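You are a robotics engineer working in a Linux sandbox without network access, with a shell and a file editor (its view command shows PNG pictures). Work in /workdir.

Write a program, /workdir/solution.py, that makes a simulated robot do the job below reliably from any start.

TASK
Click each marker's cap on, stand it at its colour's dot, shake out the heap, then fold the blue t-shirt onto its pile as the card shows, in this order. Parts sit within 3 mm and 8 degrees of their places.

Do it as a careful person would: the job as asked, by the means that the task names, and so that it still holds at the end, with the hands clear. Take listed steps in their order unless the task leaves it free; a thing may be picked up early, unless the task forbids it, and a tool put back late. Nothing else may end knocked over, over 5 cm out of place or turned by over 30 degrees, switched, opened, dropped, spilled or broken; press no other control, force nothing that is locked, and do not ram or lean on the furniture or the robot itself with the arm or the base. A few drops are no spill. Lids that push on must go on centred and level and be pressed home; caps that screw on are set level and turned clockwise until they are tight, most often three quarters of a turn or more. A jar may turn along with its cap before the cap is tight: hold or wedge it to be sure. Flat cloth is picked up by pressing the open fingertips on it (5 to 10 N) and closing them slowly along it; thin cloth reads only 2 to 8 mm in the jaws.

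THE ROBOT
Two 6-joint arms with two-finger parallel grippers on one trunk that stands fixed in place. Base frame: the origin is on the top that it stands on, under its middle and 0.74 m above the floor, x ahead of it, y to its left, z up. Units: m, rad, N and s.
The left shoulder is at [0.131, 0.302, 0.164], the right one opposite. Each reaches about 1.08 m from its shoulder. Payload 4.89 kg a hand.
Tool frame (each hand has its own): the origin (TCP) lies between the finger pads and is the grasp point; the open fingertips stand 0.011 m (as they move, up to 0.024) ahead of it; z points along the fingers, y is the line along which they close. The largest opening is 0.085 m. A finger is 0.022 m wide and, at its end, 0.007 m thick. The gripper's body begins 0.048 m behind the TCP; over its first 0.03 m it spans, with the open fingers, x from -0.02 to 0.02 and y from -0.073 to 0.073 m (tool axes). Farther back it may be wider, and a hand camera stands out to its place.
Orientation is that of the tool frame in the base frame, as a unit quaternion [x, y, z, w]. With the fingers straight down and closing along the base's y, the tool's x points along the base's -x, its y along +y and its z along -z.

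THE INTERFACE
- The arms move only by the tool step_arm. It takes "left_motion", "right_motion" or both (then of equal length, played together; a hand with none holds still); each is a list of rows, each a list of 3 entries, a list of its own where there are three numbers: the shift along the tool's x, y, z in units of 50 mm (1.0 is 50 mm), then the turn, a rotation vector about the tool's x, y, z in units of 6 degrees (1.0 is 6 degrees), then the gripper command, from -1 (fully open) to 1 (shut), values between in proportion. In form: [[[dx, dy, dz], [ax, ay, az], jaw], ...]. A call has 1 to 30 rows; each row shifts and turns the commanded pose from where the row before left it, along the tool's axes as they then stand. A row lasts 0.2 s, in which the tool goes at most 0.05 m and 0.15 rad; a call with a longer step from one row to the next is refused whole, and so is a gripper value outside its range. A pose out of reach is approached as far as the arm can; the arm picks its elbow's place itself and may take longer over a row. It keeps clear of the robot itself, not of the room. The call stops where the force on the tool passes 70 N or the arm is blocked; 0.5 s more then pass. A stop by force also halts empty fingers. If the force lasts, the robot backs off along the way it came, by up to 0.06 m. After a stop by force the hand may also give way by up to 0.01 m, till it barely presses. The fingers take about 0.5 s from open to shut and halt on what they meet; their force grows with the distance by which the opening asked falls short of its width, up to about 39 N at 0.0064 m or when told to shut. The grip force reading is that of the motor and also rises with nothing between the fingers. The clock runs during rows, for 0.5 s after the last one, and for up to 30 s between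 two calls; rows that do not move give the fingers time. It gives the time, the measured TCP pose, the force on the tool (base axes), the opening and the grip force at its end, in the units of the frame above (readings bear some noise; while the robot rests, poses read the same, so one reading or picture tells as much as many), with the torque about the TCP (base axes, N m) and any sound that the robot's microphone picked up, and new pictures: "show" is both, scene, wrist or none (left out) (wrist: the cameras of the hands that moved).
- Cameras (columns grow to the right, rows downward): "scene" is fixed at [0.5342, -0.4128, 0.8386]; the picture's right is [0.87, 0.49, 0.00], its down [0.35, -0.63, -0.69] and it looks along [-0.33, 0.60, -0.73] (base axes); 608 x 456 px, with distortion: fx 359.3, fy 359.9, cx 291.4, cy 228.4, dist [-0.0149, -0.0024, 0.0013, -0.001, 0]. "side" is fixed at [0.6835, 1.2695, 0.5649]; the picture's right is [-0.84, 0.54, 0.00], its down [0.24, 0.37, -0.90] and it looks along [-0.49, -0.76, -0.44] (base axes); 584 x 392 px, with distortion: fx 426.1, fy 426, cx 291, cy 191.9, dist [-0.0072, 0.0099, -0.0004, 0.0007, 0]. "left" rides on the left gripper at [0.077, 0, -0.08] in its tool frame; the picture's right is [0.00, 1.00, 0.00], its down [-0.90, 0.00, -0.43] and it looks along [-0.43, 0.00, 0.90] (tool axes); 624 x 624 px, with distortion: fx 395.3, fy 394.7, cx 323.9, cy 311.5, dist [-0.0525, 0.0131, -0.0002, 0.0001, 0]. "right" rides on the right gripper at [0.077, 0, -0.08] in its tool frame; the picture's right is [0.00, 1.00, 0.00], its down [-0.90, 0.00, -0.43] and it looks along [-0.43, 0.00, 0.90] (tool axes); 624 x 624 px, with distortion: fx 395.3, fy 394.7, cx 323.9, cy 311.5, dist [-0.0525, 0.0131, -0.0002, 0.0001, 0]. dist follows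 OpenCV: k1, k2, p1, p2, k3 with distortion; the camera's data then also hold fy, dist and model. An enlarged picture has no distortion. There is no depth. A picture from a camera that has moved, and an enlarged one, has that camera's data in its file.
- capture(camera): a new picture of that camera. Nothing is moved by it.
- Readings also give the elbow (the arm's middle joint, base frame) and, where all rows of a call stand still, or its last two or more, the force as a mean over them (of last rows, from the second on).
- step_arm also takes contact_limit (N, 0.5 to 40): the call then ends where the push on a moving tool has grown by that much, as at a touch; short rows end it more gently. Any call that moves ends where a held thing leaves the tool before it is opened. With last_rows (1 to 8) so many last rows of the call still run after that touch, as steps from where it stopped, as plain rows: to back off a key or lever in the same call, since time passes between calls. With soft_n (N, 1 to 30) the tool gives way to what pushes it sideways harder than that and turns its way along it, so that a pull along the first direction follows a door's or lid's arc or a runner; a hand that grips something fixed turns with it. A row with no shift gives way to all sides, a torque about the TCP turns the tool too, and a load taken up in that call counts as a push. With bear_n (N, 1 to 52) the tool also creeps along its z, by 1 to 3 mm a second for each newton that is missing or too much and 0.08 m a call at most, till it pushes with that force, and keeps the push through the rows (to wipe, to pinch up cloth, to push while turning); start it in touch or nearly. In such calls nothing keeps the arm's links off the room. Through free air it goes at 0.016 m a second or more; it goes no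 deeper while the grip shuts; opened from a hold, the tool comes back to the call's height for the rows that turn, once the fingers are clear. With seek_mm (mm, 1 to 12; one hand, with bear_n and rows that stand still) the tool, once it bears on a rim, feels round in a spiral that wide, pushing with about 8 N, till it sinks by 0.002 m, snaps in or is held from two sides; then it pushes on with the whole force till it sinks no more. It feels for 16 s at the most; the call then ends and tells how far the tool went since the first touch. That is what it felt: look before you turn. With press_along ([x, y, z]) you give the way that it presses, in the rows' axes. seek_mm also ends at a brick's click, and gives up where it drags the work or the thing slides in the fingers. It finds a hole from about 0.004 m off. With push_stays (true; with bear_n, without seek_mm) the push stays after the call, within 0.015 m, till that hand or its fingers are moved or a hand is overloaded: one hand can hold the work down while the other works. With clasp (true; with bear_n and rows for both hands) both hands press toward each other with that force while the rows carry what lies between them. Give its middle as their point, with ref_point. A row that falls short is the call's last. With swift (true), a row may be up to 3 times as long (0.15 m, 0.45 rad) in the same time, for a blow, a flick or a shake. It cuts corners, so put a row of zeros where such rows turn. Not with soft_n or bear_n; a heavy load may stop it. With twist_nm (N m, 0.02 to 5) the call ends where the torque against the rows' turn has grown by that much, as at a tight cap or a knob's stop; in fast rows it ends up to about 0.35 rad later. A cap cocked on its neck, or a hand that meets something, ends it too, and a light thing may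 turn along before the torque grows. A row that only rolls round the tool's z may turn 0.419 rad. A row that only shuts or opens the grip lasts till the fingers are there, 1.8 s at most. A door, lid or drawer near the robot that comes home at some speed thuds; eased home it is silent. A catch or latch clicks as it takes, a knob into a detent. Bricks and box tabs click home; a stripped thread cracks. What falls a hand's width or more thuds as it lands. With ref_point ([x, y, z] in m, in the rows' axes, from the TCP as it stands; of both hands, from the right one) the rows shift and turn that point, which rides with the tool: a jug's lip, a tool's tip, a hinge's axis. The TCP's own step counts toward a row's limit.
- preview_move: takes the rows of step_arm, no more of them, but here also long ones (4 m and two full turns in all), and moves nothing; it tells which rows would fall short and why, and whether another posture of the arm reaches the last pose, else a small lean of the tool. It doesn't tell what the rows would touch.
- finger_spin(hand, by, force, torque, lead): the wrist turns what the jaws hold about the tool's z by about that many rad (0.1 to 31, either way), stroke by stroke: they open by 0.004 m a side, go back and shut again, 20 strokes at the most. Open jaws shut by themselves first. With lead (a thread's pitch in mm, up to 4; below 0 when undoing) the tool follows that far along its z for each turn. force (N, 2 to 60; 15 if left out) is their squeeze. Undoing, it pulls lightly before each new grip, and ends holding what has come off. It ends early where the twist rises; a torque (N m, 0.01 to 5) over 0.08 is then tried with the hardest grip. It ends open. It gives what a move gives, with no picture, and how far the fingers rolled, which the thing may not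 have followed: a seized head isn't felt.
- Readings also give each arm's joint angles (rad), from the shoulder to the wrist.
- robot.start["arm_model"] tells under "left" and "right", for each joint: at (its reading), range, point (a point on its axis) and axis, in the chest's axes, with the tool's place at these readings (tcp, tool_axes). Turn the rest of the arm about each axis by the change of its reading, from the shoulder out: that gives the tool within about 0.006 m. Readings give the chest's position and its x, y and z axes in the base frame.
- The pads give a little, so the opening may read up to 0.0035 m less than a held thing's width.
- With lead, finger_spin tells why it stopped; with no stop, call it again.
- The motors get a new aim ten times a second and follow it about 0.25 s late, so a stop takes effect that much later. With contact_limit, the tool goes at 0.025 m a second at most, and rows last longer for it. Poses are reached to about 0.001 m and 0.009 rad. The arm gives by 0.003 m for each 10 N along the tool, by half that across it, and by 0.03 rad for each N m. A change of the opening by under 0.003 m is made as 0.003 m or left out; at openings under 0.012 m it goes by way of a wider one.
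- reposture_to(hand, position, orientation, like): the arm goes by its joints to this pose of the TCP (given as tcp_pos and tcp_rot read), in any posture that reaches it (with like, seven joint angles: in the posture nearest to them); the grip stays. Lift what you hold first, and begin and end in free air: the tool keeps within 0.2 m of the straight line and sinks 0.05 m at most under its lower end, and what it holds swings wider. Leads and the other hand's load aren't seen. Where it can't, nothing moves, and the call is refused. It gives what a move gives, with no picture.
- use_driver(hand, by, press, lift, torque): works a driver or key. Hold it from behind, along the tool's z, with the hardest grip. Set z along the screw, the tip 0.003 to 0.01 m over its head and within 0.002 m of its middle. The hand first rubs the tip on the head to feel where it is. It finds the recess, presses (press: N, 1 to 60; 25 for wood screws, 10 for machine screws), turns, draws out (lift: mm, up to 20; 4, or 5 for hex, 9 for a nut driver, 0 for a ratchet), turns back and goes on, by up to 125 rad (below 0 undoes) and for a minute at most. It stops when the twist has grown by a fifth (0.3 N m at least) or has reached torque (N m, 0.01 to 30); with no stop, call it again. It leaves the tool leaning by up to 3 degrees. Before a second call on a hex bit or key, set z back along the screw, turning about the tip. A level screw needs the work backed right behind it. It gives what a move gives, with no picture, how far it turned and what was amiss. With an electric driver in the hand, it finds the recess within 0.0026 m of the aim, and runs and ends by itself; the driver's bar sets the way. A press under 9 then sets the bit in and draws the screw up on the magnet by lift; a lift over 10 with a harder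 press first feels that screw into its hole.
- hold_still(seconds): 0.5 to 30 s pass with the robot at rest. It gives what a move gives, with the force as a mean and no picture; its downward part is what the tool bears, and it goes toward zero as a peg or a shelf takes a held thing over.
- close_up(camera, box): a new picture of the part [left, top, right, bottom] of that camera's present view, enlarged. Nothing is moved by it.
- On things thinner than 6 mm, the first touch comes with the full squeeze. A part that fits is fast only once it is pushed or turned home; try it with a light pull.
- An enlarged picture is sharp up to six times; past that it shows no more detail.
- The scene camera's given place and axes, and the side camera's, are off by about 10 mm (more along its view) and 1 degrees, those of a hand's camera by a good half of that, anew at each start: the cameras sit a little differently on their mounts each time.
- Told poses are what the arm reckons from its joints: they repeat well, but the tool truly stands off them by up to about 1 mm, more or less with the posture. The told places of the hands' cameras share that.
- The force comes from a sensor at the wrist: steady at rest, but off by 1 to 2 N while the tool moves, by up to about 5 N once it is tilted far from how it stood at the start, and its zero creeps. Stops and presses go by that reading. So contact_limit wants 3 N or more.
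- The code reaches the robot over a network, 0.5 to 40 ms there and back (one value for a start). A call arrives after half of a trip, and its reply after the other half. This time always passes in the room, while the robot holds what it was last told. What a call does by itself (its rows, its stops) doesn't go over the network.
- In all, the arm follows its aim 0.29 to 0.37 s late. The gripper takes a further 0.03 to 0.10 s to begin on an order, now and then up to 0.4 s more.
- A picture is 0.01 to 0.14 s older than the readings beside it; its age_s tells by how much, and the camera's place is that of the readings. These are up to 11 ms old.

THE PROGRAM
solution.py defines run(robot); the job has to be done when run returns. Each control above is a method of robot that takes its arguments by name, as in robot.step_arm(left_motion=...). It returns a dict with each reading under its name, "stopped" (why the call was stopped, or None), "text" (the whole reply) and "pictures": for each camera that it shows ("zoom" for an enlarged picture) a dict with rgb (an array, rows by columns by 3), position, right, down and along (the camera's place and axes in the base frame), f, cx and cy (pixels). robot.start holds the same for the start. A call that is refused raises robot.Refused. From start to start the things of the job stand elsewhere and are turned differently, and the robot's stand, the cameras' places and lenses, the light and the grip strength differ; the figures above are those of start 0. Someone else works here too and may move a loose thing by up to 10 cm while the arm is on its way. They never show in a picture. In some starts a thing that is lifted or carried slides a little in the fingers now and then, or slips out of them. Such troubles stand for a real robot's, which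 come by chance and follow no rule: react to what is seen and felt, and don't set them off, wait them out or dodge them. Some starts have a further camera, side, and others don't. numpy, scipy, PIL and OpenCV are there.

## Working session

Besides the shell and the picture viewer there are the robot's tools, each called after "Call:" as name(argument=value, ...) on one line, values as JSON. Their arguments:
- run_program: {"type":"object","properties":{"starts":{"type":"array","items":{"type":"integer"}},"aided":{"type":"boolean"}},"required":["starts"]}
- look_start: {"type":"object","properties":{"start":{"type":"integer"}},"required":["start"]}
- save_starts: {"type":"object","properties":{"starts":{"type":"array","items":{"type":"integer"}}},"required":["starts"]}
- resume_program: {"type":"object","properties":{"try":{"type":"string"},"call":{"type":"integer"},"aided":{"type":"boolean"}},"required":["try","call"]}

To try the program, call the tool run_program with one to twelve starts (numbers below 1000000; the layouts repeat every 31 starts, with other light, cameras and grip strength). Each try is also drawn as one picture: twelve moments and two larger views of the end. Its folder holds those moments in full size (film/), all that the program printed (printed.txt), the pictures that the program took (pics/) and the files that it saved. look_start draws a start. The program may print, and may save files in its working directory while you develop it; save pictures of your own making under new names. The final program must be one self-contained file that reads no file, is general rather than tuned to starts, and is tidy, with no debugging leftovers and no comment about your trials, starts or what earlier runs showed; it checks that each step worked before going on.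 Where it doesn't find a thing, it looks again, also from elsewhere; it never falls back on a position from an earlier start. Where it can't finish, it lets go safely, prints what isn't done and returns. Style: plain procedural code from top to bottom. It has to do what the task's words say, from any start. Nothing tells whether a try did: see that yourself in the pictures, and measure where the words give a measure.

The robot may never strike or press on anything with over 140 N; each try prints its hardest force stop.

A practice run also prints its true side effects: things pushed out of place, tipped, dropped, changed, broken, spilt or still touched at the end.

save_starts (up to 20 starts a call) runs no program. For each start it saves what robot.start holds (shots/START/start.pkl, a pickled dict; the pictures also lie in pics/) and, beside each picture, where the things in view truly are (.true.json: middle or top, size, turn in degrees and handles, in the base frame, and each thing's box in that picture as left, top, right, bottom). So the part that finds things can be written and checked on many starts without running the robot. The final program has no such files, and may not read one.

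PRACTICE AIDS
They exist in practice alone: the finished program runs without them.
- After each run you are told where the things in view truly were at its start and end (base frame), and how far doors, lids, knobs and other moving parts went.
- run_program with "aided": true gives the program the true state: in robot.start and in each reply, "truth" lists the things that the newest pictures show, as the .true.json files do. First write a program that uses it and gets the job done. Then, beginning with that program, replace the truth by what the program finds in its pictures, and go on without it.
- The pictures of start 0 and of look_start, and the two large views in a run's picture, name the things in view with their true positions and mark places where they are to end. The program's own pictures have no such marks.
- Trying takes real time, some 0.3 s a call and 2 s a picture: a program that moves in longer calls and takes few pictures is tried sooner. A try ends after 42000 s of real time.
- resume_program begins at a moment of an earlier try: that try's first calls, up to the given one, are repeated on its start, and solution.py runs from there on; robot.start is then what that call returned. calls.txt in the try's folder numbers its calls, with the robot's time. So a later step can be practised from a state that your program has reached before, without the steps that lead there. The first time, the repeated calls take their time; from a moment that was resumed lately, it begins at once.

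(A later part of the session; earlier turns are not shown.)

```bash
cd /workdir && wc -l src/*.py && cat src/shirt.py
```

```text
    14 src/b1.py
    30 src/b2.py
    87 src/b3.py
    27 src/b4.py
    28 src/b5.py
    20 src/b6.py
   158 src/base.py
   155 src/base_v1.py
    64 src/c1.py
   110 src/cam.py
   186 src/cloth.py
   149 src/cloth_v1.py
   186 src/cloth_v10.py
   186 src/cloth_v11.py
   186 src/cloth_v12.py
   123 src/cloth_v2.py
   146 src/cloth_v3.py
   148 src/cloth_v4.py
   156 src/cloth_v5.py
   156 src/cloth_v6.py
   166 src/cloth_v7.py
   166 src/cloth_v8.py
   184 src/cloth_v9.py
   184 src/dbg.py
    33 src/e1.py
    24 src/e2.py
    51 src/e3.py
    37 src/e4.py
    31 src/e5.py
    45 src/e6.py
    89 src/e7.py
    51 src/e8.py
    64 src/e9.py
    71 src/f1.py
    34 src/f2.py
    34 src/f3.py
   151 src/fold.py
   159 src/fold_v1.py
    88 src/g1.py
    91 src/g2.py
    55 src/g3.py
    14 src/g4.py
    52 src/g5.py
    84 src/g6.py
    65 src/g7.py
   117 src/h1.py
   205 src/kin.py
    67 src/kin_old.py
   125 src/kin_v1.py
   166 src/kin_v2.py
   182 src/kin_v3.py
   185 src/kin_v4.py
   187 src/kin_v5.py
   200 src/kin_v6.py
   203 src/kin_v7.py
    13 src/m1.py
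    35 src/main.py
   509 src/markers.py
   296 src/markers_v1.py
   460 src/markers_v2.py
   484 src/markers_v3.py
   500 src/markers_v4.py
   505 src/markers_v5.py
   511 src/markers_v6.py
   509 src/markers_v7.py
    20 src/q1.py
    25 src/q2.py
    20 src/q3.py
    30 src/r1.py
    18 src/r2.py
   102 src/rods.py
    96 src/rods_v1.py
    96 src/rods_v2.py
   155 src/see.py
   138 src/see_v1.py
   139 src/see_v2.py
   142 src/see_v3.py
   155 src/see_v4.py
   530 src/shirt.py
   284 src/shirt_v1.py
   479 src/shirt_v10.py
   479 src/shirt_v11.py
   485 src/shirt_v12.py
   494 src/shirt_v13.py
   499 src/shirt_v14.py
   302 src/shirt_v2.py
   328 src/shirt_v3.py
   396 src/shirt_v4.py
   405 src/shirt_v5.py
   435 src/shirt_v6.py
   449 src/shirt_v7.py
   471 src/shirt_v8.py
   477 src/shirt_v9.py
    20 src/x1.py
    18 src/x2.py
    52 src/x3.py
    48 src/x4.py
   134 src/x5.py
    17 src/y1.py
    17 src/y2.py
    39 src/y3.py
    92 src/z1.py
    52 src/z2.py
    35 src/z3.py
 17970 total


NECK, GRIP_LINE, ABOUT_AHEAD = 0.476, 0.398, range(75, 130, 5)
FOOT, PILE, PILE_HALF = ARM_BASE * [1, -1, 0], vec(0.35, 0.081, 0.05), np.array([0.122, 0.1075])
# The way of the hands that lay the folded shirt down: toward the collars from the pile's middle, and above the pile's top.
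LAYING = [(-0.143, 0.24), (-0.143, 0.185), (-0.081, 0.157), (-0.002, 0.096), (0.056, 0.021)]
# Seconds after which the shirt isn't shaken out anew, and after which nothing more is tried with it.
PATIENCE = 1100, 1500


def inspect(z=0.003):
    """The shirt on the table, seen by both hands' cameras; None if it isn't there."""
    approach({"left": lookout("left", vec(0.31, 0.53, 0) + S["shift"], 0.62, (270, 300, 240, 330), rest()), "right": (*rest(), OPEN)})
    views = [glance("left")]
    approach({"left": ASIDE, "right": lookout("right", vec(0.31, 0.38, 0) + S["shift"], 0.48, (100, 120, 80, 140), ASIDE)})
    views.append(glance("right"))
    keep(S.get("tag", "table"), views)  #D
    return cloth_map(views, z)


def pile_view(z, distance, heading, tilt):
    middle = at(PILE + S["shift"] + S["pile moved"], z)
    approach({"left": ASIDE, "right": lookout("right", middle, distance, heading + np.array([0, 20, -20, 40]), ASIDE, (tilt, tilt + 10, tilt + 25))})
    return glance("right", False)


def inspect_pile(z):
    """The pile, and what lies on it, from straight above."""
    views = [pile_view(PILE[2], 0.40, 120, 15)]
    keep("pile" if z > 0.05 else "bare", views)  #D
    m = cloth_map(views, z, (-np.inf, boxes()[0, 1, 1] + 0.03))
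    if m is None:
        raise Stuck("the pile isn't found")
    return m


def find_pile():
    """The pile's middle, the way in which its collars point and where its print lies."""
    m = inspect_pile(0.047)
    (x, y), _, angle = cv2.minAreaRect((m["points"] * 1000).astype(np.float32))
    S["pile"], S["print"] = vec(x / 1000, y / 1000, (135 + (angle + 45) % 90) * DEG), find_print(m)
    S["pile moved"] = at(S["pile"] - PILE - S["shift"], 0)
    print("pile", S["pile moved"], S["pile"][2] / DEG, _, in_shirt(S["pile"], S["print"]))  #D


def pile_top(across=0.0):
    """A grid of points on the top of the pile, so far to its side, in rows from its folds to its collars."""
    views = [pile_view(0.06, 0.33, heading, tilt) for heading, tilt in [(105, 25), (135, 8), (180, 25)]]
    keep("stereo", views)  #D
    grid = on_shirt(S["pile"], *np.mgrid[-0.095:0.10:0.001, -0.075:0.075:0.001]) + across * ways(S["pile"])[1]
    return grid + relief(views, grid)[..., None] * Z


def ways(lie):
    """The directions up the shirt and to its right."""
    return flat(lie[2]), flat(lie[2] - math.pi / 2)


def off_foot(point, far):
    """The nearest point that is at least so far from the left arm's foot."""
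    away = at(point - FOOT, 0)
    return point + unit(away) * max(far - np.linalg.norm(away), 0)


def in_reach(spot):
    """The nearest spot on the table that the fingers can get to."""
    return np.minimum(off_foot(spot, 0.128), at(S["table"][1] - 0.012, 0))


def edge_at(m, point, way, depth=0.007):
    """The spot so deep inside the shirt's outline on a line through the point, on the side to which the way leads."""
    points = at(point, 0) + np.arange(-0.06, 0.06, 0.001)[:, None] * way
    inside = np.flatnonzero(read(m, "outside", points) < 0)
    return points[inside.max(initial=0)] - depth * way


def corner_at(m, point, way, within):
    """The point of the shirt near this one that lies farthest along a way."""
    near = m["points"][np.linalg.norm(m["points"] - point[:2], axis=1) < within]
    if not len(near):
        raise Stuck("the shirt's corner isn't where it should be")
    return at(near[(near @ way[:2]).argmax()], 0)


def end_hold(m, end):
    """A spot just inside this end of the shirt, and the way out from it."""
    out = unit(end - at(m["points"][np.linalg.norm(m["points"] - end[:2], axis=1) < 0.035].mean(0), 0) + 1e-4 * X)
    return in_reach(end - 0.008 * out), out


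def hem_hold(m, lie, side):
    up, out = ways(lie)[0], side * ways(lie)[1]
    spot = edge_at(m, corner_at(m, on_shirt(lie, 0, 0.17 * side), out - up, 0.1) + 0.016 * up, out)
    return in_reach(spot - np.linalg.norm(in_reach(spot) - spot) * out)


def cuff_hold(m, lie, side, u):
    """A spot on the cuff, so far up the shirt, and the way out from it."""
    out = on_shirt((0, 0, lie[2]), -0.575, 0.818 * side)
    return in_reach(edge_at(m, on_shirt(lie, u, side * (0.21 + 0.7 * (u - 0.268))), out)), out


def sleeve_hold(m, lie, side):
    """A spot on the sleeve's upper edge, from which the opposite hem corner hangs lowest, and the way out from it."""
    out = on_shirt((0, 0, lie[2]), 0.84, 0.54 * side)
    return in_reach(edge_at(m, on_shirt(lie, 0.385, 0.2 * side), out, 0.01)), out


def clear_of_shoulder(spots):
    """The shift along the table that brings these spots out from under the left shoulder."""
    return max(0.0, *(0.3 - spot[0] for spot in spots)) * X + 0.05 * Z


def hanging_length():
    """How far the shirt hangs down from the left hand."""
    top = tip_of("left")
    approach({"right": lookout("right", at(top, 0.3), 0.5, (90, 75, 105), None, (80, 70, 60))})
    v = glance("right")
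    keep("hang", [v])  #D
    heights, across = np.arange(top[2] - 0.15, 0.03, -0.004), unit(np.cross(top - v["place"], Z))
    grid = at(top, 0) + heights[:, None, None] * Z + np.arange(-0.16, 0.16, 0.004)[:, None] * across
    labels, count = ndimage.label(ndimage.binary_opening(is_blue(warp(v, grid)) & (warp(v, grid, v["hidden"]) == 0), iterations=2))
    if not count:
        raise Stuck("the shirt doesn't hang from the hand")
    return top[2] - heights[(labels == 1 + np.bincount(labels.ravel())[1:].argmax()).any(1)].min()


def over_the_edge(span, z):
    edge, y = S["table"][1, 0], max(0.24, 0.26 + S["shift"][1])
    return {"right": vec(edge + 0.04, y, z), "left": vec(edge + 0.02, y + span, z)}


def stretch(span):
    """Draws the left hand so far from the right one, or till the shirt between them is taut, and gives the span that it leaves."""
    right = tip_of("right")
    way = unit(tip_of("left") - right)
    if follow(plan({"left": [right + span * way], "right": [right]}), step=0.004, contact_limit=3)["stopped"]:
        span = np.linalg.norm(tip_of("left") - right) - 0.015
        follow(plan({"left": [right + span * way], "right": [right]}))
    return span


def shake_out(spot, out):
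    """Shakes the shirt from this spot, takes its lowest corner with the right hand, shakes it between both and draws it onto the table."""
    edge, dy = S["table"][1, 0], max(S["shift"][1], 0)
    tail, way = vec(edge - 0.105, 0.30 + dy, 0), flat(110 * DEG)
    turn = ((125 - math.atan2(out[1], out[0]) / DEG + 180) % 360 - 180) * (spot[2] >= 0)
    free = spot + (clear_of_shoulder([spot]) if spot[1] < 0.65 else 0.05 * Z)
    approach({"right": (*rest(), OPEN)})
    turning = [np.r_[at((free + tail) / 2 + 0.07 * X, 0.6), turn / 2], np.r_[at(tail + 0.07 * way, 0.66), turn]]
    follow(pinch({"left": [spot, free, at(free, 0.3), *turning]}, {"left": out}, 0.03))
    print("turn", turn, lean_of("left"))  #D
    S["lifted"] = True
    for _ in range(2):
        shake(["left"], 0.10, 3)
        length = hanging_length()
        if length > 0.42:
            break
    drawn = min(0.40, length - 0.05)
    follow(plan({"left": [at(tail, length + 0.02), at(tail + 0.10 * way, length - 0.06), at(tail + drawn * way, length + 0.07 - drawn)]}))
    approach({"right": lookout("right", tail + 0.08 * way, 0.35, (90, 110, 70))})
    views = [glance("right")]
    keep("tail", views)  #D
    m = cloth_map(views, 0.005)
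    if m is None:
        raise Stuck("the shirt's lower end isn't seen")
    spot, out = end_hold(m, corner_at(m, vec(1.35, tail[1], 0), -way, 1))
    span = 0.087 + 0.69 * np.linalg.norm((tip_of("left") - spot)[:2]) + 0.9 * tip_of("left")[2]
    slack = over_the_edge(span - 0.04, 0.37)
    pinch({"right": [spot, at(spot, 0.22), slack["right"]]}, {"right": out})
    follow(plan({h: [at(tip_of(h), max(0.22, tip_of(h)[2] + 0.05)), slack[h]] for h in HANDS}))
    span = stretch(span)
    print("length", length, "span", span, force("left"), force("right"), lean_of("left"), lean_of("right"))  #D
    shake(HANDS, 0.09, 2)
    end = vec(edge - 0.18 + 0.27 * dy, 0.29 + 0.8 * dy, 0)
    rights = [over_the_edge(span, 0.14)["right"], at(end + 0.10 * X, 0.07), at(end, 0.012)]
    follow(plan({"right": rights, "left": [r + span * flat(angle * DEG) for r, angle in zip(rights, (93, 113, 134 + 45 * dy))]}))
    release(0.03, HANDS)


def from_rim(lie):
    """How far the spread shirt's hem keeps from the board's rim."""
    return on_shirt(lie, 0, np.array([-0.17, 0.17]))[:, 1].min() - boxes()[0, 1, 1]


def best_lie():
    """Where the spread shirt fits best between the board, the left arm's foot and the table's edges."""
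    edge = outline([1, -1])[0]

    def space(lie):
        points = on_shirt(lie, *edge.T)
        x, y = S["table"][1] - points[:, :2].max(0)
        foot = np.linalg.norm(points - FOOT, axis=1).min() - 0.075
        return min(foot, (x + 0.035) / 2, (y + 0.07) / 3, (from_rim(lie) - 0.005) / 2, 0.015) - 0.01 * lie[1]

    return max((vec(S["table"][1, 0] - 0.008 - 0.17 * math.sin(angle * DEG), y, angle * DEG) for angle in range(92, 108, 2) for y in np.arange(0.24, 0.42, 0.01)), key=space)


def drawing_in(span, right_angle, left_angle):
    """The tracks on which the hands draw the hanging shirt flat over the table's front edge; their turns count from these angles of the shirt."""
    goal, tracks = best_lie(), {h: [] for h in HANDS}
    out, angle, front, end = ways(goal)[1], goal[2] / DEG, over_the_edge(0, 0.37)["right"] + [0.05, 0.025, 0], on_shirt(goal, 0.014, -0.16)
    for point, along, slope, down in [(front, 93, 90, 0), (at(front, 0.14), 95, 90, 0), (at(end + 0.33 * out, 0.10), angle, 60, 0),
                                      (at(end + 0.2 * out, 0.06), angle, 25, 0), (at(end + 0.06 * out, 0.035), angle, 8, 0.55), (at(end, 0.007), angle, 0, 1)]:
        point[1] = min(point[1], max(S["table"][1, 1] - NECK, end[1]))
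        ahead = 0.09 * down * (math.sin(slope * DEG) * Z - math.cos(slope * DEG) * out)
        tracks["right"].append(np.r_[point, along - right_angle])
        left = point + (span - max(0.012, span - 0.366) * down) * unit(0.35 * flat(along * DEG) + ahead)
        tracks["left"].append(np.r_[off_foot(left, 0.145), along - left_angle + 35 * down])
    return {h: stroked(track, -0.03 * out) for h, track in tracks.items()}


def spread(m, lie, side):
    """Lifts the shirt by the hem corner and the sleeve of this side, shakes it and draws it flat. Taken by its outer side, it is turned over.
    The more it lay doubled, the wider it is stretched."""
    (cuff, off_cuff), hem, armpit = cuff_hold(m, lie, side, 0.345), hem_hold(m, lie, side), on_shirt(lie, *HALF_SHIRT[2] * [1, side])
    wide = np.interp(len(m["points"]) * CELL ** 2, [0.13, 0.16], [0.392, 0.373])
    span, free = min(np.linalg.norm(hem - armpit) + np.linalg.norm(cuff - armpit), 0.365), clear_of_shoulder([(hem + cuff) / 2])
    drawing = drawing_in(span, lie[2] / DEG, lie[2] / DEG - 35 * side)
    tracks = {h: [spot, spot + free, at(spot + free + 0.03 * X, 0.22)] + drawing[h] for h, spot in [("right", hem), ("left", cuff)]}
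    follow(pinch(tracks, {"right": side * ways(lie)[1], "left": off_cuff})[:3])
    legs = plan(drawing_in(stretch(wide), 93, 93))
    print("span", span, np.linalg.norm(tip_of("left") - tip_of("right")), force("left"), force("right"), len(m["points"]) * CELL ** 2)  #D
    shake(HANDS, 0.09, 2)
    lay(legs[1:], 0.048)


def smooth(m, lie):
    """Draws hem corners and shoulders that lie short of their places outward, which takes the pleats out, and draws the shirt off the board's rim."""
    (up, right), near = ways(lie), from_rim(lie)
    away = (0.03 - near) * (near < 0.012)
    for side in (-1, 1):
        hem, shoulder = np.maximum(read(m, "outside", on_shirt(lie, [0, 0.455], np.array([0.14, 0.115]) * side)), 0)
        seam = max(0, *read(m, "outside", on_shirt(lie, [hem + 0.03], 0.17 * side)))
        shifts = {"right": seam * side * right + (away - hem - 0.003) * up, "left": (away + shoulder + 0.004) * up}
        ends = {"right": in_reach(on_shirt(lie, 0.019 + away - min(near, 0), 0.014 + 0.132 * side)), "left": in_reach(on_shirt(lie, 0.429 + away, 0.115 * side))}
        if max(hem, seam, shoulder, away) > 0.008:
            slide({h: (ends[h] - shifts[h], shifts[h], side * right) for h in HANDS})


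def find_heap():
    """A spot by which to lift the shirt from the shelf beside the table, and the way out from it."""
    looks = [(vec(x, 0.95, -0.04) + S["shift"], heading) for x, heading in [(0.02, 200), (0.2, 160), (-0.1, 240)]]
    for _ in range(5):
        target, heading = looks.pop(0)
        approach({"left": lookout("left", target, 0.38, (heading, heading + 30, heading - 30), rest()), "right": (*rest(), OPEN)})
< truncated lines 352-384 >
..., tracks):
    """Lays the hem down just before the sleeve, since the left shoulder swings over a hem that lies near its foot."""
    heading = lean_of("left")[0]
    follow(legs, 0.025)
    lay(plan({"right": tracks["right"][2:]}), 0.025)
    approach({"right": (*rest(), OPEN)})
    lay(plan({"left": tracks["left"][1:] - np.r_[0, 0, 0, (lean_of("left")[0] - heading + 180) % 360 - 180]}), 0.025)


def fold_side(m, lie, side):
    """Folds this side of the shirt, with its sleeve, onto the back; the inner side comes first. Gives the new map and lie."""
    up, out = ways(lie)[0], side * ways(lie)[1]
    (cuff, off_cuff), tracks = cuff_hold(m, lie, side, 0.33), {}
    for hand, spot, half, turn, pull, stroke in [("right", hem_hold(m, lie, side), crease(0), 0, -0.001, -out),
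                                                 ("left", cuff, crease(0.33) + 0.0105, 70 * side, 0.013, off_cuff - 2 * (off_cuff @ out) * out)]:
        flap = side * in_shirt(lie, spot)[1] - half
        arc = [np.r_[spot - across * flap * out + pull * up + (0.007 * across + high * flap) * Z, turn * across / 2] for across, high in [(1, 0.85), (2, 0)]]
        tracks[hand] = [spot] + stroked(arc, 0.03 * stroke)
    closing, (top, end) = {"right": out, "left": off_cuff}, tracks["left"][1:3]
    if side < 0 and np.linalg.norm(tracks["right"][2][:3] - FOOT) < 0.263:
        tracks["left"][1] = 0.55 * top + 0.45 * end
        laid = attempt(lay_in_turn, pinch({"right": tracks["right"][:3], "left": [cuff, top, tracks["left"][1]]}, closing), tracks)
    else:
        laid = attempt(lay, pinch(tracks, closing), 0.025)
    if not laid:
        release(0.03, HANDS)
    S["tag"] = "one" if side < 0 else "strip"  #D
    m = inspect(0.005)
    if m is None:
        raise Stuck("the shirt isn't on the table")
    u, w = outline([1, -1])[0].T
    lie, misses = refine(m, lie, np.c_[u, np.clip(w, 0.002 - crease(u), crease(u) - 0.002 + (side < 0))])
    print("check", side, lie, f"{agreement(misses, 0.008):.2f} {agreement(misses, 0.015):.2f} {np.nanmin(misses):.3f} {np.nanmax(misses):.3f}")  #D
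    if agreement(misses, 0.015) < 0.75 + 0.05 * side or np.nanmin(misses) < -0.024:
        raise Stuck("a side's fold isn't straight")
    return m, lie


def look_at_collar(lie):
    """Where the middle of the strip is at the level of its neck, as seen by the hands that hold up its hem."""
    views = sorted((glance(h, False) for h in HANDS), key=lambda v: abs(in_shirt(lie, v["place"])[1]))
    keep("dragged", views)  #D
    m = cloth_map(views, 0.005, (boxes()[0, 1, 1] + 0.005, np.inf))
    seen, miss = find_collar(m, lie) if m else (lie, 1)
    print("collar", in_shirt(lie, on_shirt(seen, NECK, 0)), seen[2] / DEG, miss, TRUTH[0] and in_shirt(lie, TRUTH[0]["neck"]))  #D
    if miss > 0.004:
        raise Stuck("the collar isn't seen")
    lie = np.r_[on_shirt((*on_shirt(seen, NECK, 0)[:2], lie[2]), -NECK, 0)[:2], lie[2]]
    sides = [in_shirt(lie, edge_at(m, on_shirt(lie, 0.425, s * crease(0.425)), s * ways(lie)[1], 0))[1] for s in (-1, 1)]
    print("sides", sides)  #D
    return on_shirt(lie, NECK, np.mean(sides) * (abs(np.ptp(sides) / 2 - crease(0.425)) < 0.012))


def fold_hem(m, lie):
    """Draws the strip by its hem corners till its upper half lies across the pile, where both hands reach it, and folds the hem up to the collar.
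    It halts on the way to look at the collar against the table. Gives the shirt's lie."""
    (up, out), pile, sides = ways(lie), S["pile"], {"right": -1, "left": 1}
    closing = {h: unit(s * out - up) for h, s in sides.items()}
    spots = {h: corner_at(m, on_shirt(lie, 0, s * crease(0)), closing[h], 0.06) - 0.014 * closing[h] for h, s in sides.items()}
    skew, across = (spots["left"] - spots["right"]) @ up / 2, {h: in_shirt(lie, spot)[1] for h, spot in spots.items()}

    def lie_at(neck, angle):
        return np.r_[(neck - NECK * flat(angle))[:2], angle]

    def tracks(now, turned, steps):
        return {h: [np.r_[on_shirt(now, u + s * skew * math.cos(2 * yaw * DEG), across[h], z), turned - s * (yaw - steps[0][2])] for u, z, yaw in steps]
                for h, s in sides.items()}

    halt, top = lie_at(on_shirt(pile, 0, 0.235), pile[2] - 88 * DEG), [(0.14, 0.205, 18), (0.27, 0.235, 45)]
    first = tracks(halt, (halt[2] - lie[2]) / DEG, [(0.35, 0.115, 0), (0.035, 0.12, 0), *top, (0.27, 0.075, 90), (0.27, 0.15, 90), (0.27, 0.075, 90)])
    follow(pinch({h: [spot, at(spot - 0.02 * up, 0.07)] + first[h] for h, spot in spots.items()}, closing, 0.03, 0.067)[:5], 0.035)
    neck, hem = look_at_collar(halt), on_shirt(halt, 0.035, 0)
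    way, reach, pull = unit(neck - hem), (np.linalg.norm(neck - hem) + 0.447) / 2, in_shirt(pile, neck)[1] - 0.073
    # A collar that lies off the line stays mostly off it while the strip is drawn on.
    course = unit(way + 3 * ways(halt)[0])
    drawn = lie_at(neck - pull * course, math.atan2(course[1], course[0]))
    if abs(in_shirt(pile, on_shirt(drawn, NECK, 0))[0]) > 0.045:
        raise Stuck("the shirt would miss the pile")
    back = tracks(halt, 0, [*top[::-1], (0.035, 0.12, 0)])
    over = tracks(drawn, (drawn[2] - halt[2]) / DEG, [top[1], *top, (0.37, 0.15, 80), (GRIP_LINE + 0.015, 0.075, 90)])
    over = {h: t[:-2] + [p + np.r_[V.get("side", 0) * ways(drawn)[1], 0] for p in t[-2:]] for h, t in over.items()}  #D
    farther = np.r_[neck - (pull + reach) * way - hem, 0]
    lay(plan({h: stroked(back[h][1:] + [back[h][-1] + farther] + over[h][1:], 0.016 * (ways(drawn)[0] + s * ways(drawn)[1])) for h, s in sides.items()}), 0.03)
    inspect_pile(0.062)  #D
    print("neck off", TRUTH[0] and np.array(in_shirt(drawn, TRUTH[0]["neck"])) - [NECK, 0], drawn[2] / DEG, reach, skew, across)  #D
    return drawn


def turn_onto_pile(lie):
    """Lifts the folded shirt by hem and shoulders together, turns it and lays it face up on the pile, its collar over the others."""
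    up, pile, tracks = ways(lie)[0], S["pile"], {}
    turn = (pile[2] - math.pi - lie[2]) / DEG
    for hand, w in (("left", 0.076), ("right", -0.076)):
        spot = on_shirt(lie, GRIP_LINE + 0.042, -w, PILE[2] + 0.001)
        spot = spot - V.get("deep", 0) * up  #D
        turning = np.r_[on_shirt(pile, -0.07, -0.05, 0.30) + w * flat(lie[2] + (90 + turn / 2) * DEG), turn / 2]
        laying = [np.r_[on_shirt(pile, u, w, PILE[2] + z), turn] for u, z in LAYING]
        tracks[hand] = [spot, at(spot - 0.11 * up, 0.17), at(spot - 0.16 * up, 0.29), turning] + stroked(laying, 0.08 * ways(pile)[0] + 0.004 * Z)
    FILM.update(HANDS)  #D
    legs = pinch(tracks, {h: up for h in HANDS}, 0.084, 0.133, 8)
    follow(legs[:4], 0.035)
    truth("hang")  #D
    # The trailing fingers close in at the end of the stroke, which rolls the collar's edge out fully.
    rolling = [{h: (p + on * ways(pile)[0], R, gap) for h, (p, R) in legs[-2][-1].items()} for on, gap in [(0.004, 0.034), (0.007, 0.025), (0.01, 0.016), (0.01, 0.016)]]
    lay(legs[4:-1] + [rolling + legs[-1]], 0.025, 0.044)
    FILM.clear()  #D


def pat_down(spot):
    """Presses a bulge on the pile flat."""
    hover, down = plan({"right": [spot + 0.05 * Z, at(spot, PILE[2] + 0.006)]}, {"right": ways(S["pile"])[0]})
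    approach({"right": (*hover[0]["right"], 0.025)})
    press(down[-1], 0.025, 8)
    release(0.025, ["right"])


def brush(hand, start, end):
    """Moves the back of the shut fingers from one point at the pile to another."""
    approach({"right": (*PARK["right"], OPEN)} if hand == "left" else {"left": ASIDE})
    hover, *legs, rise = plan({hand: [at(start, 0.12), start, end, at(end, 0.12)]}, {hand: unit(at(end - start, 0))})
    approach({hand: (*hover[0][hand], 0.0)})
    go(*(stop | {"step": 0.012} for stop in sum(legs, [])), *rise)
    print("brush", hand, in_shirt(S["pile"], start), in_shirt(S["pile"], end), start[2], lean_of(hand))  #D


def square_up():
    """Tucks in what sticks out at the pile's sides, and makes sure that the shirt covers it face up. Gives how far the shirt lies to the side."""
    for tucks in (3, 2, 1, 0):
        m = inspect_pile(0.062)
        shown, (u, w) = find_print(m), in_shirt(S["pile"], m["points"])
        print("on pile", np.array([u.min(), u.max(), w.min(), w.max()]), shown is not None and shown - S["print"])  #D
        if shown is None:
            raise Stuck("the shirt doesn't lie face up on the pile")
        along, across = np.subtract(in_shirt(S["pile"], shown), in_shirt(S["pile"], S["print"]))
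        beyond = np.minimum(np.abs(w), np.abs(w - across)) - PILE_HALF[1]
        if abs(along - 0.015) > 0.028 or abs(across) > 0.028 or np.abs(u).max() > PILE_HALF[0] + 0.024 or beyond.max() > (0.035 if tucks else 0.013):
            raise Stuck("the shirt doesn't lie square on the pile")
        if beyond.max() < 0.006 or not tucks:
            return across
        side, middle = np.sign(w[beyond.argmax()]), u[beyond.argmax()]
        start, end = on_shirt(S["pile"], middle, side * (0.14 + beyond.max()), 0.03), on_shirt(S["pile"], middle, across + 0.102 * side, PILE[2] + 0.002)
        attempt(brush, "left" if side > 0 else "right", start, end)


def check_pile():
    """Brushes a turned-over collar out and pats bulges down, and makes sure that the shirt lies squarely and smoothly on the pile."""
    across = square_up()
    for touches in (4, 3, 2, 1, 0):
        top = pile_top(across)
        heights, level = top[..., 2], np.median(top[..., 2])
        ridge = heights[-15:].max(0) - heights[-40:-30].mean(0)
        print("heights", level, heights.max(), np.unravel_index(heights.argmax(), heights.shape), "low", np.percentile(heights[:-25], 3), "collar", heights[-20:, 45:-45].mean(), "ridge", ridge.max())  #D
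        if ridge.max() > 0.012 and touches:
            start = top[-45, ridge.argmax()] + 0.003 * Z
            attempt(brush, "right", start, at(start + 0.08 * ways(S["pile"])[0], level - 0.007))
        elif heights.max() > level + 0.0135 and touches:
            attempt(pat_down, top[heights == heights.max()][0])
        else:
            break
    oblique()  #D
    turned_over = ridge.max() > 0.012 and heights[-20:, 45:-45].mean() > level
    if np.percentile(heights[:-25], 3) < PILE[2] or heights[5:-5, 5:-5].max() > level + 0.02 or turned_over:
        raise Stuck("the shirt doesn't lie smoothly on the pile")
    if touches < 4:
        square_up()


def put_shirt_down():
    """Drapes a shirt that is still in hand on the free part of the table."""
    hand = next((h for h in HANDS if S["jaw"][h] == 1 and opening(h) > LAYER / 2 and tip_of(h)[2] > 0.07), None)
    release(0.03, [h for h in HANDS if h != hand])
    if hand:
        middle = vec(S["table"][1, 0] - 0.18, 0.33 + 0.7 * max(S["shift"][1], 0) if hand == "left" else 0.3, 0)
        end = middle + (0.3 * flat(100 * DEG) if hand == "left" else vec(-0.07, 0.05, 0))
        attempt(approach, {"right": (*rest(), OPEN)} if hand == "left" else {"left": ASIDE})
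        for z, lifted in itertools.product((0.56, 0.46, 0.36, 0.2), (0.3, 0)):
            if attempt(lambda: go(*sum(plan({hand: [at(tip_of(hand), max(tip_of(hand)[2], lifted)), at(middle, z), at(end, 0.06)]}), []))):
                return


def flatness(m):
    """The shirt's lie, the share of its outline that is where it belongs if it lies spread face down, and the widest miss."""
    edge, out = outline([1, -1])
    lie, misses = match(m, edge, out, ABOUT_AHEAD)
    misses = misses[~np.isnan(misses) & (on_shirt(lie, *edge.T)[:, :2] < S["table"][1] + 0.015).all(1)]
    face_down = find_print(m) is None and abs(lie[2] / DEG - 100) < 15
    return lie, face_down * ((-0.02 < misses) & (misses < 0.01)).sum() / max(len(misses), 100), misses.max(initial=0)


def lately(done, *steps):
    """The last of the steps that were done, as far back as they were of these kinds."""
    return list(itertools.takewhile(lambda step: step in steps, done[::-1]))


def next_steps(m, done):
    """The steps that would bring the shirt on, the best first, from how it lies and from what was done; each comes with what it has to know."""
    if m:
        lie, share, widest = flatness(m)
        print("open", lie, best_lie(), f"{share:.2f} print {9.0 * (find_print(m) is not None)}", *[f"| {s} {l[2] / DEG:.0f} {max(e, 0):.2f}" for s in (1, -1) for e, l in [find_side(m, s, ABOUT_AHEAD)]], f"rim {from_rim(lie):.3f}")  #D
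        on_table = from_rim(lie) > 0.012 and on_shirt(lie, *HALF_SHIRT[5])[1] < S["table"][1, 1] + 0.03
        smoothed = len(lately(done, smooth))
        if on_table and share > 0.91 - 0.06 * min(smoothed, 2) and lately(done, fold, smooth).count(fold) < 2:
            yield fold, m, lie
        if share > 0.5 + 0.19 * smoothed and widest < 0.07:
            yield smooth, m, lie
        for side in (1, -1) * (lately(done, spread, smooth, fold).count(spread) < 3 + (find_print(m) is not None)):
            clear, lie = find_side(m, side, ABOUT_AHEAD)
            if clear > 0 and 77 < lie[2] / DEG < 116:
                yield spread, m, lie, side
        # Hung by its inner sleeve, the shirt comes to lie with the loose half of its hem underneath, out of the fingers' way.
        for side, needed in [(-1, 0.45), (1, 0.3), (-1, 0.1), (1, 0.1)]:
            clear, lie = find_side(m, side, range(0, 360, 5))
            print("any", side, lie, clear)  #D
            if clear > needed:
                yield shake_out, *sleeve_hold(m, lie, side)


def fold(m, lie):
    for side in (-1, 1):
        m, lie = fold_side(m, lie, side)
    find_pile()
    turn_onto_pile(fold_hem(m, lie))
    check_pile()


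def fold_shirt():
    """Shakes the heap out, spreads the shirt and folds it; after each step it looks at what the shirt needs next.
    A step that has left the shirt as it was isn't tried again."""
    find_pile()
    m, done, in_vain, began = None, [], [], S["last"]["time"]
    while len(in_vain) < 12:
        try:
            before, m = m, inspect() if in_vain else None
            if bool(m) != bool(before) or m and (m["body"] ^ before["body"]).sum() * CELL ** 2 > 0.0015:
                in_vain = []
            untried = ((step, *facts) for step, *facts in next_steps(m, done) if (step, facts[2:]) not in in_vain)
            step, *facts = next(untried, None) or (shake_out, *any_hold(m, 295 if len(lately(done, shake_out)) % 3 else 50))
            if S["last"]["time"] > began + PATIENCE[step is not shake_out]:
                break
            done, in_vain = done + [step], in_vain + [(step, facts[2:])]
            S["tag"] = {shake_out: "diag", spread: "flat", smooth: "flatter", fold: "x"}[step]  #D
            step(*facts)
            if step is fold:
                return
        except Stuck as trouble:
            print(f"Setback: {trouble}.")
            failed(trouble)  #D
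            S["tag"] = "stuck"  #D
            in_vain.append(None)
            attempt(put_shirt_down)
            attempt(release, 0.04, HANDS)
    raise Stuck("the shirt isn't folded")
```

```bash
cd /workdir && for s in 425 426 427; do echo "== $s"; cut -c1-220 runs/095_start$s/log.txt | grep -v "^truth" | tail -30; done; cat src/b6.py; sed -n 245,290p src/shirt.py
```

```text
== 425
open [0.266 0.363 1.656] [0.348 0.4   1.85 ] 0.87 print 0.0 | 1 93 1.00 | -1 94 1.00 rim 0.036
press l 0.2 0.0094 r 0.1 0.0068
press l 0.3 0.0073 r 1.1 0.0029
press l 0.2 0.0064 r 4.8 0.0025
[slide l[15. 45.] [-0.001  0.009] r[155.  46.] [-0.004 -0.015]] t=237.5 wall=2014 | l [0.101, 0.777, 0.03] F[-1.1, -1.8, 2.3] w0.0200 | r [0.18, 0.356, 0.027] F[2.1, 0.3, 5.4] w0.0196
press l 0.8 0.0040 r 1.4 0.0032
press l 5.0 0.0025 r 5.4 0.0027
[slide l[95. -0.] [-0.001  0.006] r[95. 15.] [ 0.016 -0.002]] t=254.9 wall=2239 | l [0.344, 0.8, 0.026] F[-0.3, -3.0, 7.1] w0.0200 | r [0.408, 0.4, 0.028] F[-0.8, 0.0, 6.5] w0.0200
[flatter] t=268.1 wall=2371 | l [-0.098, 0.901, 0.299] F[-0.6, -0.8, 0.0] w0.0853 | r [0.331, 0.363, 0.377] F[0.8, -1.1, 0.0] w0.0853
   truth flatter {'corners': [[0.435, 0.387, 0.002], [0.495, 0.757, 0.01], [-0.037, 0.7, 0.008], [0.129, 0.358, 0.011]], 'top_z': 0.029, 'own_corners': [[0.435, 0.387, 0.002], [0.149, 0.361, 0.014], [-0.037, 0.7, 0.008],
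open [0.269 0.365 1.675] [0.348 0.4   1.85 ] 0.95 print 0.0 | 1 94 1.00 | -1 95 1.00 rim 0.034
press r 0.1 0.0077 l -0.1 0.0049
press r -0.4 0.0034 l 10.1 0.0020
press r 5.1 0.0020
[pinch r[156.  45.] l[351.  15.] cost 146] t=287.4 wall=2596 | l [-0.01, 0.669, 0.028] F[0.4, 1.2, 10.2] w0.0028 | r [0.185, 0.371, 0.026] F[3.9, -2.1, 9.4] w0.0028
[one] t=310.6 wall=2989 | l [-0.099, 0.901, 0.298] F[-0.3, -0.5, -0.3] w0.0853 | r [0.33, 0.364, 0.372] F[0.8, -0.5, 0.4] w0.0853
   truth one {'corners': [[0.502, 0.749, 0.01], [0.158, 0.837, 0.002], [0.129, 0.38, 0.008], [0.434, 0.386, 0.002]], 'top_z': 0.037, 'own_corners': [[0.434, 0.386, 0.002], [0.15, 0.378, 0.015], [0.249, 0.71, 0.025], [0.4
check -1 [0.256 0.365 1.608] 0.69 0.90 -0.043 0.017
Setback: a side's fold isn't straight.
STUCK a side's fold isn't straight ['fold', 'fold_side'] 310.6
[stuck] t=322.8 wall=3135 | l [-0.1, 0.9, 0.298] F[-0.8, -0.8, -0.5] w0.0853 | r [0.33, 0.363, 0.374] F[0.9, -0.2, 0.3] w0.0853
   truth stuck {'corners': [[0.502, 0.749, 0.01], [0.158, 0.837, 0.002], [0.129, 0.38, 0.008], [0.434, 0.386, 0.002]], 'top_z': 0.037, 'own_corners': [[0.434, 0.386, 0.002], [0.15, 0.378, 0.015], [0.249, 0.71, 0.025], [0
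open [0.268 0.362 1.667] [0.348 0.4   1.85 ] 0.66 print 0.0 | 1 94 1.00 | -1 77 0.00 rim 0.033
press r 5.0 0.0033 l 3.4 0.0022
press r 7.8 0.0032 l 9.0 0.0020
[pinch r[94. 15.] l[239.  15.] cost 121] t=335.0 wall=3256 | l [0.489, 0.737, 0.028] F[-3.7, 0.0, 11.1] w0.0028 | r [0.423, 0.406, 0.029] F[-1.3, -0.3, 10.5] w0.0015
span 0.365 0.38718632131571207 [-0.6 -1.9 -1.4] [ 2.6 -0.2 -0.1] 0.13641599999999998
[flat] t=362.2 wall=3402 | l [-0.101, 0.899, 0.3] F[-0.8, -0.6, -0.5] w0.0853 | r [0.331, 0.364, 0.374] F[1.4, -0.5, 0.1] w0.0853
   truth flat {'corners': [[0.506, 0.427, 0.011], [0.52, 0.81, 0.004], [-0.011, 0.689, 0.002], [0.174, 0.348, 0.003]], 'top_z': 0.015, 'own_corners': [[0.18, 0.352, 0.012], [0.506, 0.427, 0.011], [0.52, 0.81, 0.004], [-0
open [0.341 0.385 1.796] [0.348 0.4   1.85 ] 0.00 print 9.0 | 1 103 1.00 | -1 102 0.86 rim 0.034
== 426
[stuck] t=237.6 wall=2106 | l [-0.1, 0.899, 0.3] F[0.1, 0.4, 0.6] w0.0852 | r [0.329, 0.364, 0.374] F[1.1, -0.4, -0.1] w0.0852
   truth stuck {'corners': [[0.443, 0.377, 0.007], [0.332, 0.818, 0.015], [0.009, 0.685, 0.005], [0.148, 0.34, 0.019]], 'top_z': 0.025, 'own_corners': [[0.413, 0.406, 0.023], [0.158, 0.34, 0.021], [0.017, 0.7, 0.008], [0
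open [0.281 0.335 1.576] [0.348 0.4   1.85 ] 0.80 print 0.0 | 1 89 1.00 | -1 90 1.00 rim 0.020
press r -0.4 0.0064 l 0.9 0.0035
press r 0.0 0.0019 l 8.4 0.0025
press r 5.5 0.0012
[pinch r[130.  30.] l[ 6. 30.] cost 163] t=260.0 wall=2401 | l [0.029, 0.668, 0.029] F[-2.1, 1.5, 9.9] w0.0020 | r [0.17, 0.352, 0.027] F[2.0, -1.1, 11.0] w0.0044
[one] t=281.7 wall=2615 | l [-0.101, 0.9, 0.302] F[-0.3, -0.1, 0.6] w0.0852 | r [0.331, 0.365, 0.373] F[1.7, -1.0, -0.2] w0.0852
   truth one {'corners': [[0.538, 0.707, 0.002], [0.187, 0.792, 0.008], [0.189, 0.352, 0.011], [0.437, 0.375, 0.007]], 'top_z': 0.034, 'own_corners': [[0.404, 0.403, 0.024], [0.209, 0.347, 0.011], [0.34, 0.69, 0.02], [0.
check -1 [0.266 0.341 1.529] 0.75 0.93 -0.012 0.033
Setback: the arms have no room for a move with the shirt.
STUCK the arms have no room for a move with the shirt ['fold', 'fold_side', 'pinch', 'plan', 'plan'] 281.7
[stuck] t=296.2 wall=2630 | l [-0.1, 0.899, 0.298] F[0.1, 0.0, 0.4] w0.0848 | r [0.328, 0.363, 0.374] F[1.6, -0.4, 0.5] w0.0848
   truth stuck {'corners': [[0.538, 0.707, 0.002], [0.187, 0.792, 0.008], [0.189, 0.352, 0.011], [0.437, 0.375, 0.007]], 'top_z': 0.034, 'own_corners': [[0.404, 0.403, 0.024], [0.209, 0.347, 0.011], [0.34, 0.69, 0.02], [
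open [0.27  0.34  1.539] [0.348 0.4   1.85 ] 0.50 print 0.0 | 1 88 1.00 | -1 70 0.00 rim 0.021
press r 4.6 0.0028 l -0.3 0.0039
press r 7.4 0.0024 l 10.4 0.0020
[pinch r[88. 15.] l[233.  15.] cost 121] t=319.6 wall=2916 | l [0.507, 0.682, 0.028] F[0.4, 0.1, 10.2] w0.0040 | r [0.434, 0.392, 0.028] F[-0.7, 0.5, 10.1] w0.0056
span 0.3192953577055406 0.3459714418441916 [ 1.  -0.9  0. ] [0.6 0.8 0.4] 0.131108
[flat] t=347.2 wall=3211 | l [-0.1, 0.898, 0.298] F[-0.1, 0.1, 0.2] w0.0852 | r [0.332, 0.364, 0.374] F[1.2, -0.6, 0.1] w0.0852
   truth flat {'corners': [[0.503, 0.409, 0.002], [0.509, 0.775, 0.009], [-0.015, 0.666, 0.008], [0.161, 0.356, 0.002]], 'top_z': 0.025, 'own_corners': [[0.161, 0.356, 0.002], [0.497, 0.406, 0.009], [0.509, 0.775, 0.009]
open [0.329 0.361 1.777] [0.348 0.4   1.85 ] 0.00 print 9.0 | 1 105 1.00 | -1 98 0.43 rim 0.013
press r 0.6 0.0028 l 2.5 0.0024
press r 4.9 0.0017 l 8.6 0.0020
press r 8.2 0.0015
[pinch r[105.  31.] l[249.  15.] cost 120] t=366.7 wall=3309 | l [0.506, 0.75, 0.028] F[0.0, -0.3, 10.4] w0.0036 | r [0.494, 0.419, 0.027] F[0.2, -2.3, 10.4] w0.0024
span 0.36427823738745296 0.3718693998437099 [ 0.8 -0.9  0.2] [ 0.8 -0.4  0.4] 0.17169199999999998
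[flat] t=393.3 wall=3448 | l [-0.102, 0.897, 0.299] F[0.1, 0.1, 0.7] w0.0852 | r [0.331, 0.364, 0.375] F[1.4, -0.6, -0.3] w0.0848
   truth flat {'corners': [[0.503, 0.43, 0.009], [0.52, 0.824, 0.005], [-0.007, 0.687, 0.004], [0.177, 0.35, 0.011]], 'top_z': 0.019, 'own_corners': [[0.503, 0.432, 0.019], [0.177, 0.35, 0.011], [-0.007, 0.687, 0.004], [
open [0.343 0.389 1.798] [0.348 0.4   1.85 ] 0.98 print 0.0 | 1 107 1.00 | -1 102 1.00 rim 0.037
== 427
[one] t=202.2 wall=1667 | l [-0.1, 0.9, 0.302] F[0.5, -0.5, 0.3] w0.0848 | r [0.381, 0.314, 0.375] F[0.5, -0.2, -0.1] w0.0851
   truth one {'corners': [[0.542, 0.365, 0.012], [0.579, 0.737, 0.005], [0.205, 0.757, 0.004], [0.308, 0.306, 0.008]], 'top_z': 0.029, 'own_corners': [[0.541, 0.363, 0.002], [0.364, 0.339, 0.007], [0.379, 0.707, 0.014], 
check -1 [0.389 0.322 1.767] 0.95 1.00 -0.004 0.012
press r 4.2 0.0026 l 4.4 0.0027
press r 8.7 0.0022 l 9.5 0.0024
[pinch r[102.  15.] l[66.  0.] cost 2] t=222.0 wall=1889 | l [0.558, 0.698, 0.026] F[0.2, -0.3, 10.0] w0.0053 | r [0.537, 0.383, 0.028] F[0.2, 0.4, 10.3] w0.0020
[strip] t=236.9 wall=2036 | l [-0.099, 0.9, 0.3] F[0.4, -0.1, 0.8] w0.0848 | r [0.381, 0.314, 0.376] F[0.1, 0.2, 0.0] w0.0851
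   truth strip {'corners': [[0.466, 0.34, 0.002], [0.389, 0.792, 0.005], [0.206, 0.758, 0.005], [0.301, 0.308, 0.006]], 'top_z': 0.029, 'own_corners': [[0.401, 0.336, 0.01], [0.355, 0.339, 0.007], [0.364, 0.703, 0.019], 
check 1 [0.386 0.32  1.756] 0.97 1.00 -0.006 0.009
[bare] t=239.3 wall=2039 | l [-0.1, 0.9, 0.3] F[0.7, -0.2, 0.8] w0.0848 | r [0.445, 0.054, 0.351] F[0.2, 0.0, 0.0] w0.0851
   truth bare {'corners': [[0.466, 0.34, 0.002], [0.389, 0.792, 0.005], [0.206, 0.758, 0.005], [0.301, 0.308, 0.006]], 'top_z': 0.029, 'own_corners': [[0.401, 0.336, 0.01], [0.355, 0.339, 0.007], [0.364, 0.703, 0.019], [
pile [-0.001  0.001  0.   ] 180.0 (202.0, 226.0) (np.float64(-0.04765604498594195), np.float64(-0.00707310215557638))
press r 7.4 0.0035 l 1.7 0.0024
press l 11.7 0.0014
[pinch r[146.  15.] l[235.  30.] cost 12] t=257.4 wall=2178 | l [0.456, 0.344, 0.028] F[-4.1, -0.4, 12.8] w0.0025 | r [0.306, 0.327, 0.029] F[0.3, 2.7, 10.8] w0.0017
[dragged] t=263.6 wall=2308 | l [0.48, 0.164, 0.256] F[-0.3, -2.4, -1.1] w0.0025 | r [0.334, 0.16, 0.254] F[0.4, -0.2, 0.3] w0.0017
   truth dragged {'corners': [[0.503, 0.121, 0.08], [0.475, 0.371, 0.003], [0.29, 0.361, 0.003], [0.316, 0.099, 0.092]], 'top_z': 0.242, 'own_corners': [[0.439, 0.154, 0.21], [0.37, 0.193, 0.152], [0.442, 0.291, 0.024], 
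collar (np.float64(0.48200000000000004), np.float64(-0.015999999999999924)) 92.0 0.0017622575396671891 (np.float64(0.4835890272330762), np.float64(-0.01674534758240709))
sides [np.float64(-0.09947500000000002), np.float64(0.10047500000000009)]
Setback: a move was stopped: stopped in row 5 (right hand): the held thing left the tool; the commanded pose is now the measured one.
STUCK a move was stopped: stopped in row 5 (right hand): the held thing left the tool; the commanded pose is now the measured one ['fold', 'fold_hem', 'lay', 'follow', 'go', 'play'] 275.6
Setback: the arms find no free way.
STUCK the arms find no free way ['approach'] 277.3
[stuck] t=292.8 wall=2759 | l [-0.099, 0.901, 0.3] F[0.3, -0.2, 0.4] w0.0851 | r [0.381, 0.314, 0.376] F[-0.2, 0.1, -0.2] w0.0848
   truth stuck {'corners': [[0.462, 0.347, 0.002], [0.333, 0.709, 0.018], [0.309, 0.678, 0.011], [0.414, 0.311, 0.017]], 'top_z': 0.089, 'own_corners': [[0.333, 0.704, 0.009], [0.288, 0.517, 0.002], [0.36, 0.458, 0.001],
open [0.656 0.288 2.269] [0.398 0.35  1.85 ] 0.00 print 9.0 | 1 126 0.00 | -1 115 0.00 rim -0.085
any -1 [-0.011  0.439 -0.024] -0.018675721561969567
any 1 [0.102 0.621 6.144] -0.20481927710843356
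any -1 [-0.011  0.439 -0.024] -0.018675721561969567
any 1 [0.102 0.621 6.144] -0.20481927710843356


def run(robot):
    global PATIENCE, check_pile
    begin(robot)
    prepare()
    V.update(deep=(0.007, 0.013)[START % 2], side=(-0.018, -0.012, 0.018)[START % 3])
    print("V", V)
    PATIENCE, real = (200, 330), check_pile
    PILE_HALF[0] += 0.012
    check_pile = lambda: attempt(real)
    def job():
        quick_setup()
        pretend_slid()
        try:
            fold_shirt()
            print("RESULT ok")
        except Stuck:
            pass
    guarded(job)
        target, heading = looks.pop(0)
        approach({"left": lookout("left", target, 0.38, (heading, heading + 30, heading - 30), rest()), "right": (*rest(), OPEN)})
        views = [glance("left")]
        keep("heap", views)  #D
        m = cloth_map(views, -0.03, (S["table"][1, 1], np.inf))
        if m and np.linalg.norm(m["points"].mean(0) - target[:2]) < 0.06:
            out = flat(S["dice"].uniform(188, 197) * DEG)
            return at(edge_at(m, at(m["points"].mean(0), 0) + 0.09 * out, out, 0.008), -0.04), out
        looks.insert(0 if m else len(looks), (at(m["points"].mean(0), -0.04) if m else target, heading))
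    raise Stuck("the shirt isn't found")


def any_hold(m, heading):
    """A spot by which to lift the shirt, and the way out from it: its end toward the heading if it lies on the table,
    else its side on the pile, else the heap's edge."""
    points = m["points"] if m else np.zeros((0, 2))
    clear = np.linalg.norm(points - FOOT[:2], axis=1) > 0.24
    free = points[clear & (points[:, 1] > boxes()[0, 1, 1] + 0.035) & (points < S["table"][1] - 0.01).all(1)]
    if len(free) * CELL ** 2 > 0.003:
        return end_hold(m, at(free[(free @ flat(S["dice"].normal(heading, 15) * DEG)[:2]).argmax()], 0))
    if S.get("lifted"):
        top = pile_top().reshape(-1, 3)
        covered = top[top[:, 2] > PILE[2] + 0.005]
        if len(covered) > 0.12 * len(top):
            armpit = on_shirt(S["pile"], S["dice"].normal(-0.01, 0.01), -0.07, PILE[2])
            return at(covered[np.linalg.norm(covered - armpit, axis=1).argmin()], PILE[2] + 0.008), ways(S["pile"])[0]
    return find_heap()


def crease(u):
    """How far from the middle the sides are folded; the hem's end is narrower, so that it stays hidden under the chest."""
    return 0.089 + 0.027 * u


def lay_in_turn(legs, tracks):
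    """Lays the hem down just before the sleeve, since the left shoulder swings over a hem that lies near its foot."""
    heading = lean_of("left")[0]
    follow(legs, 0.025)
    lay(plan({"right": tracks["right"][2:]}), 0.025)
    approach({"right": (*rest(), OPEN)})
    lay(plan({"left": tracks["left"][1:] - np.r_[0, 0, 0, (lean_of("left")[0] - heading + 180) % 360 - 180]}), 0.025)


def fold_side(m, lie, side):
    """Folds this side of the shirt, with its sleeve, onto the back; the inner side comes first. Gives the new map and lie."""
    up, out = ways(lie)[0], side * ways(lie)[1]
```

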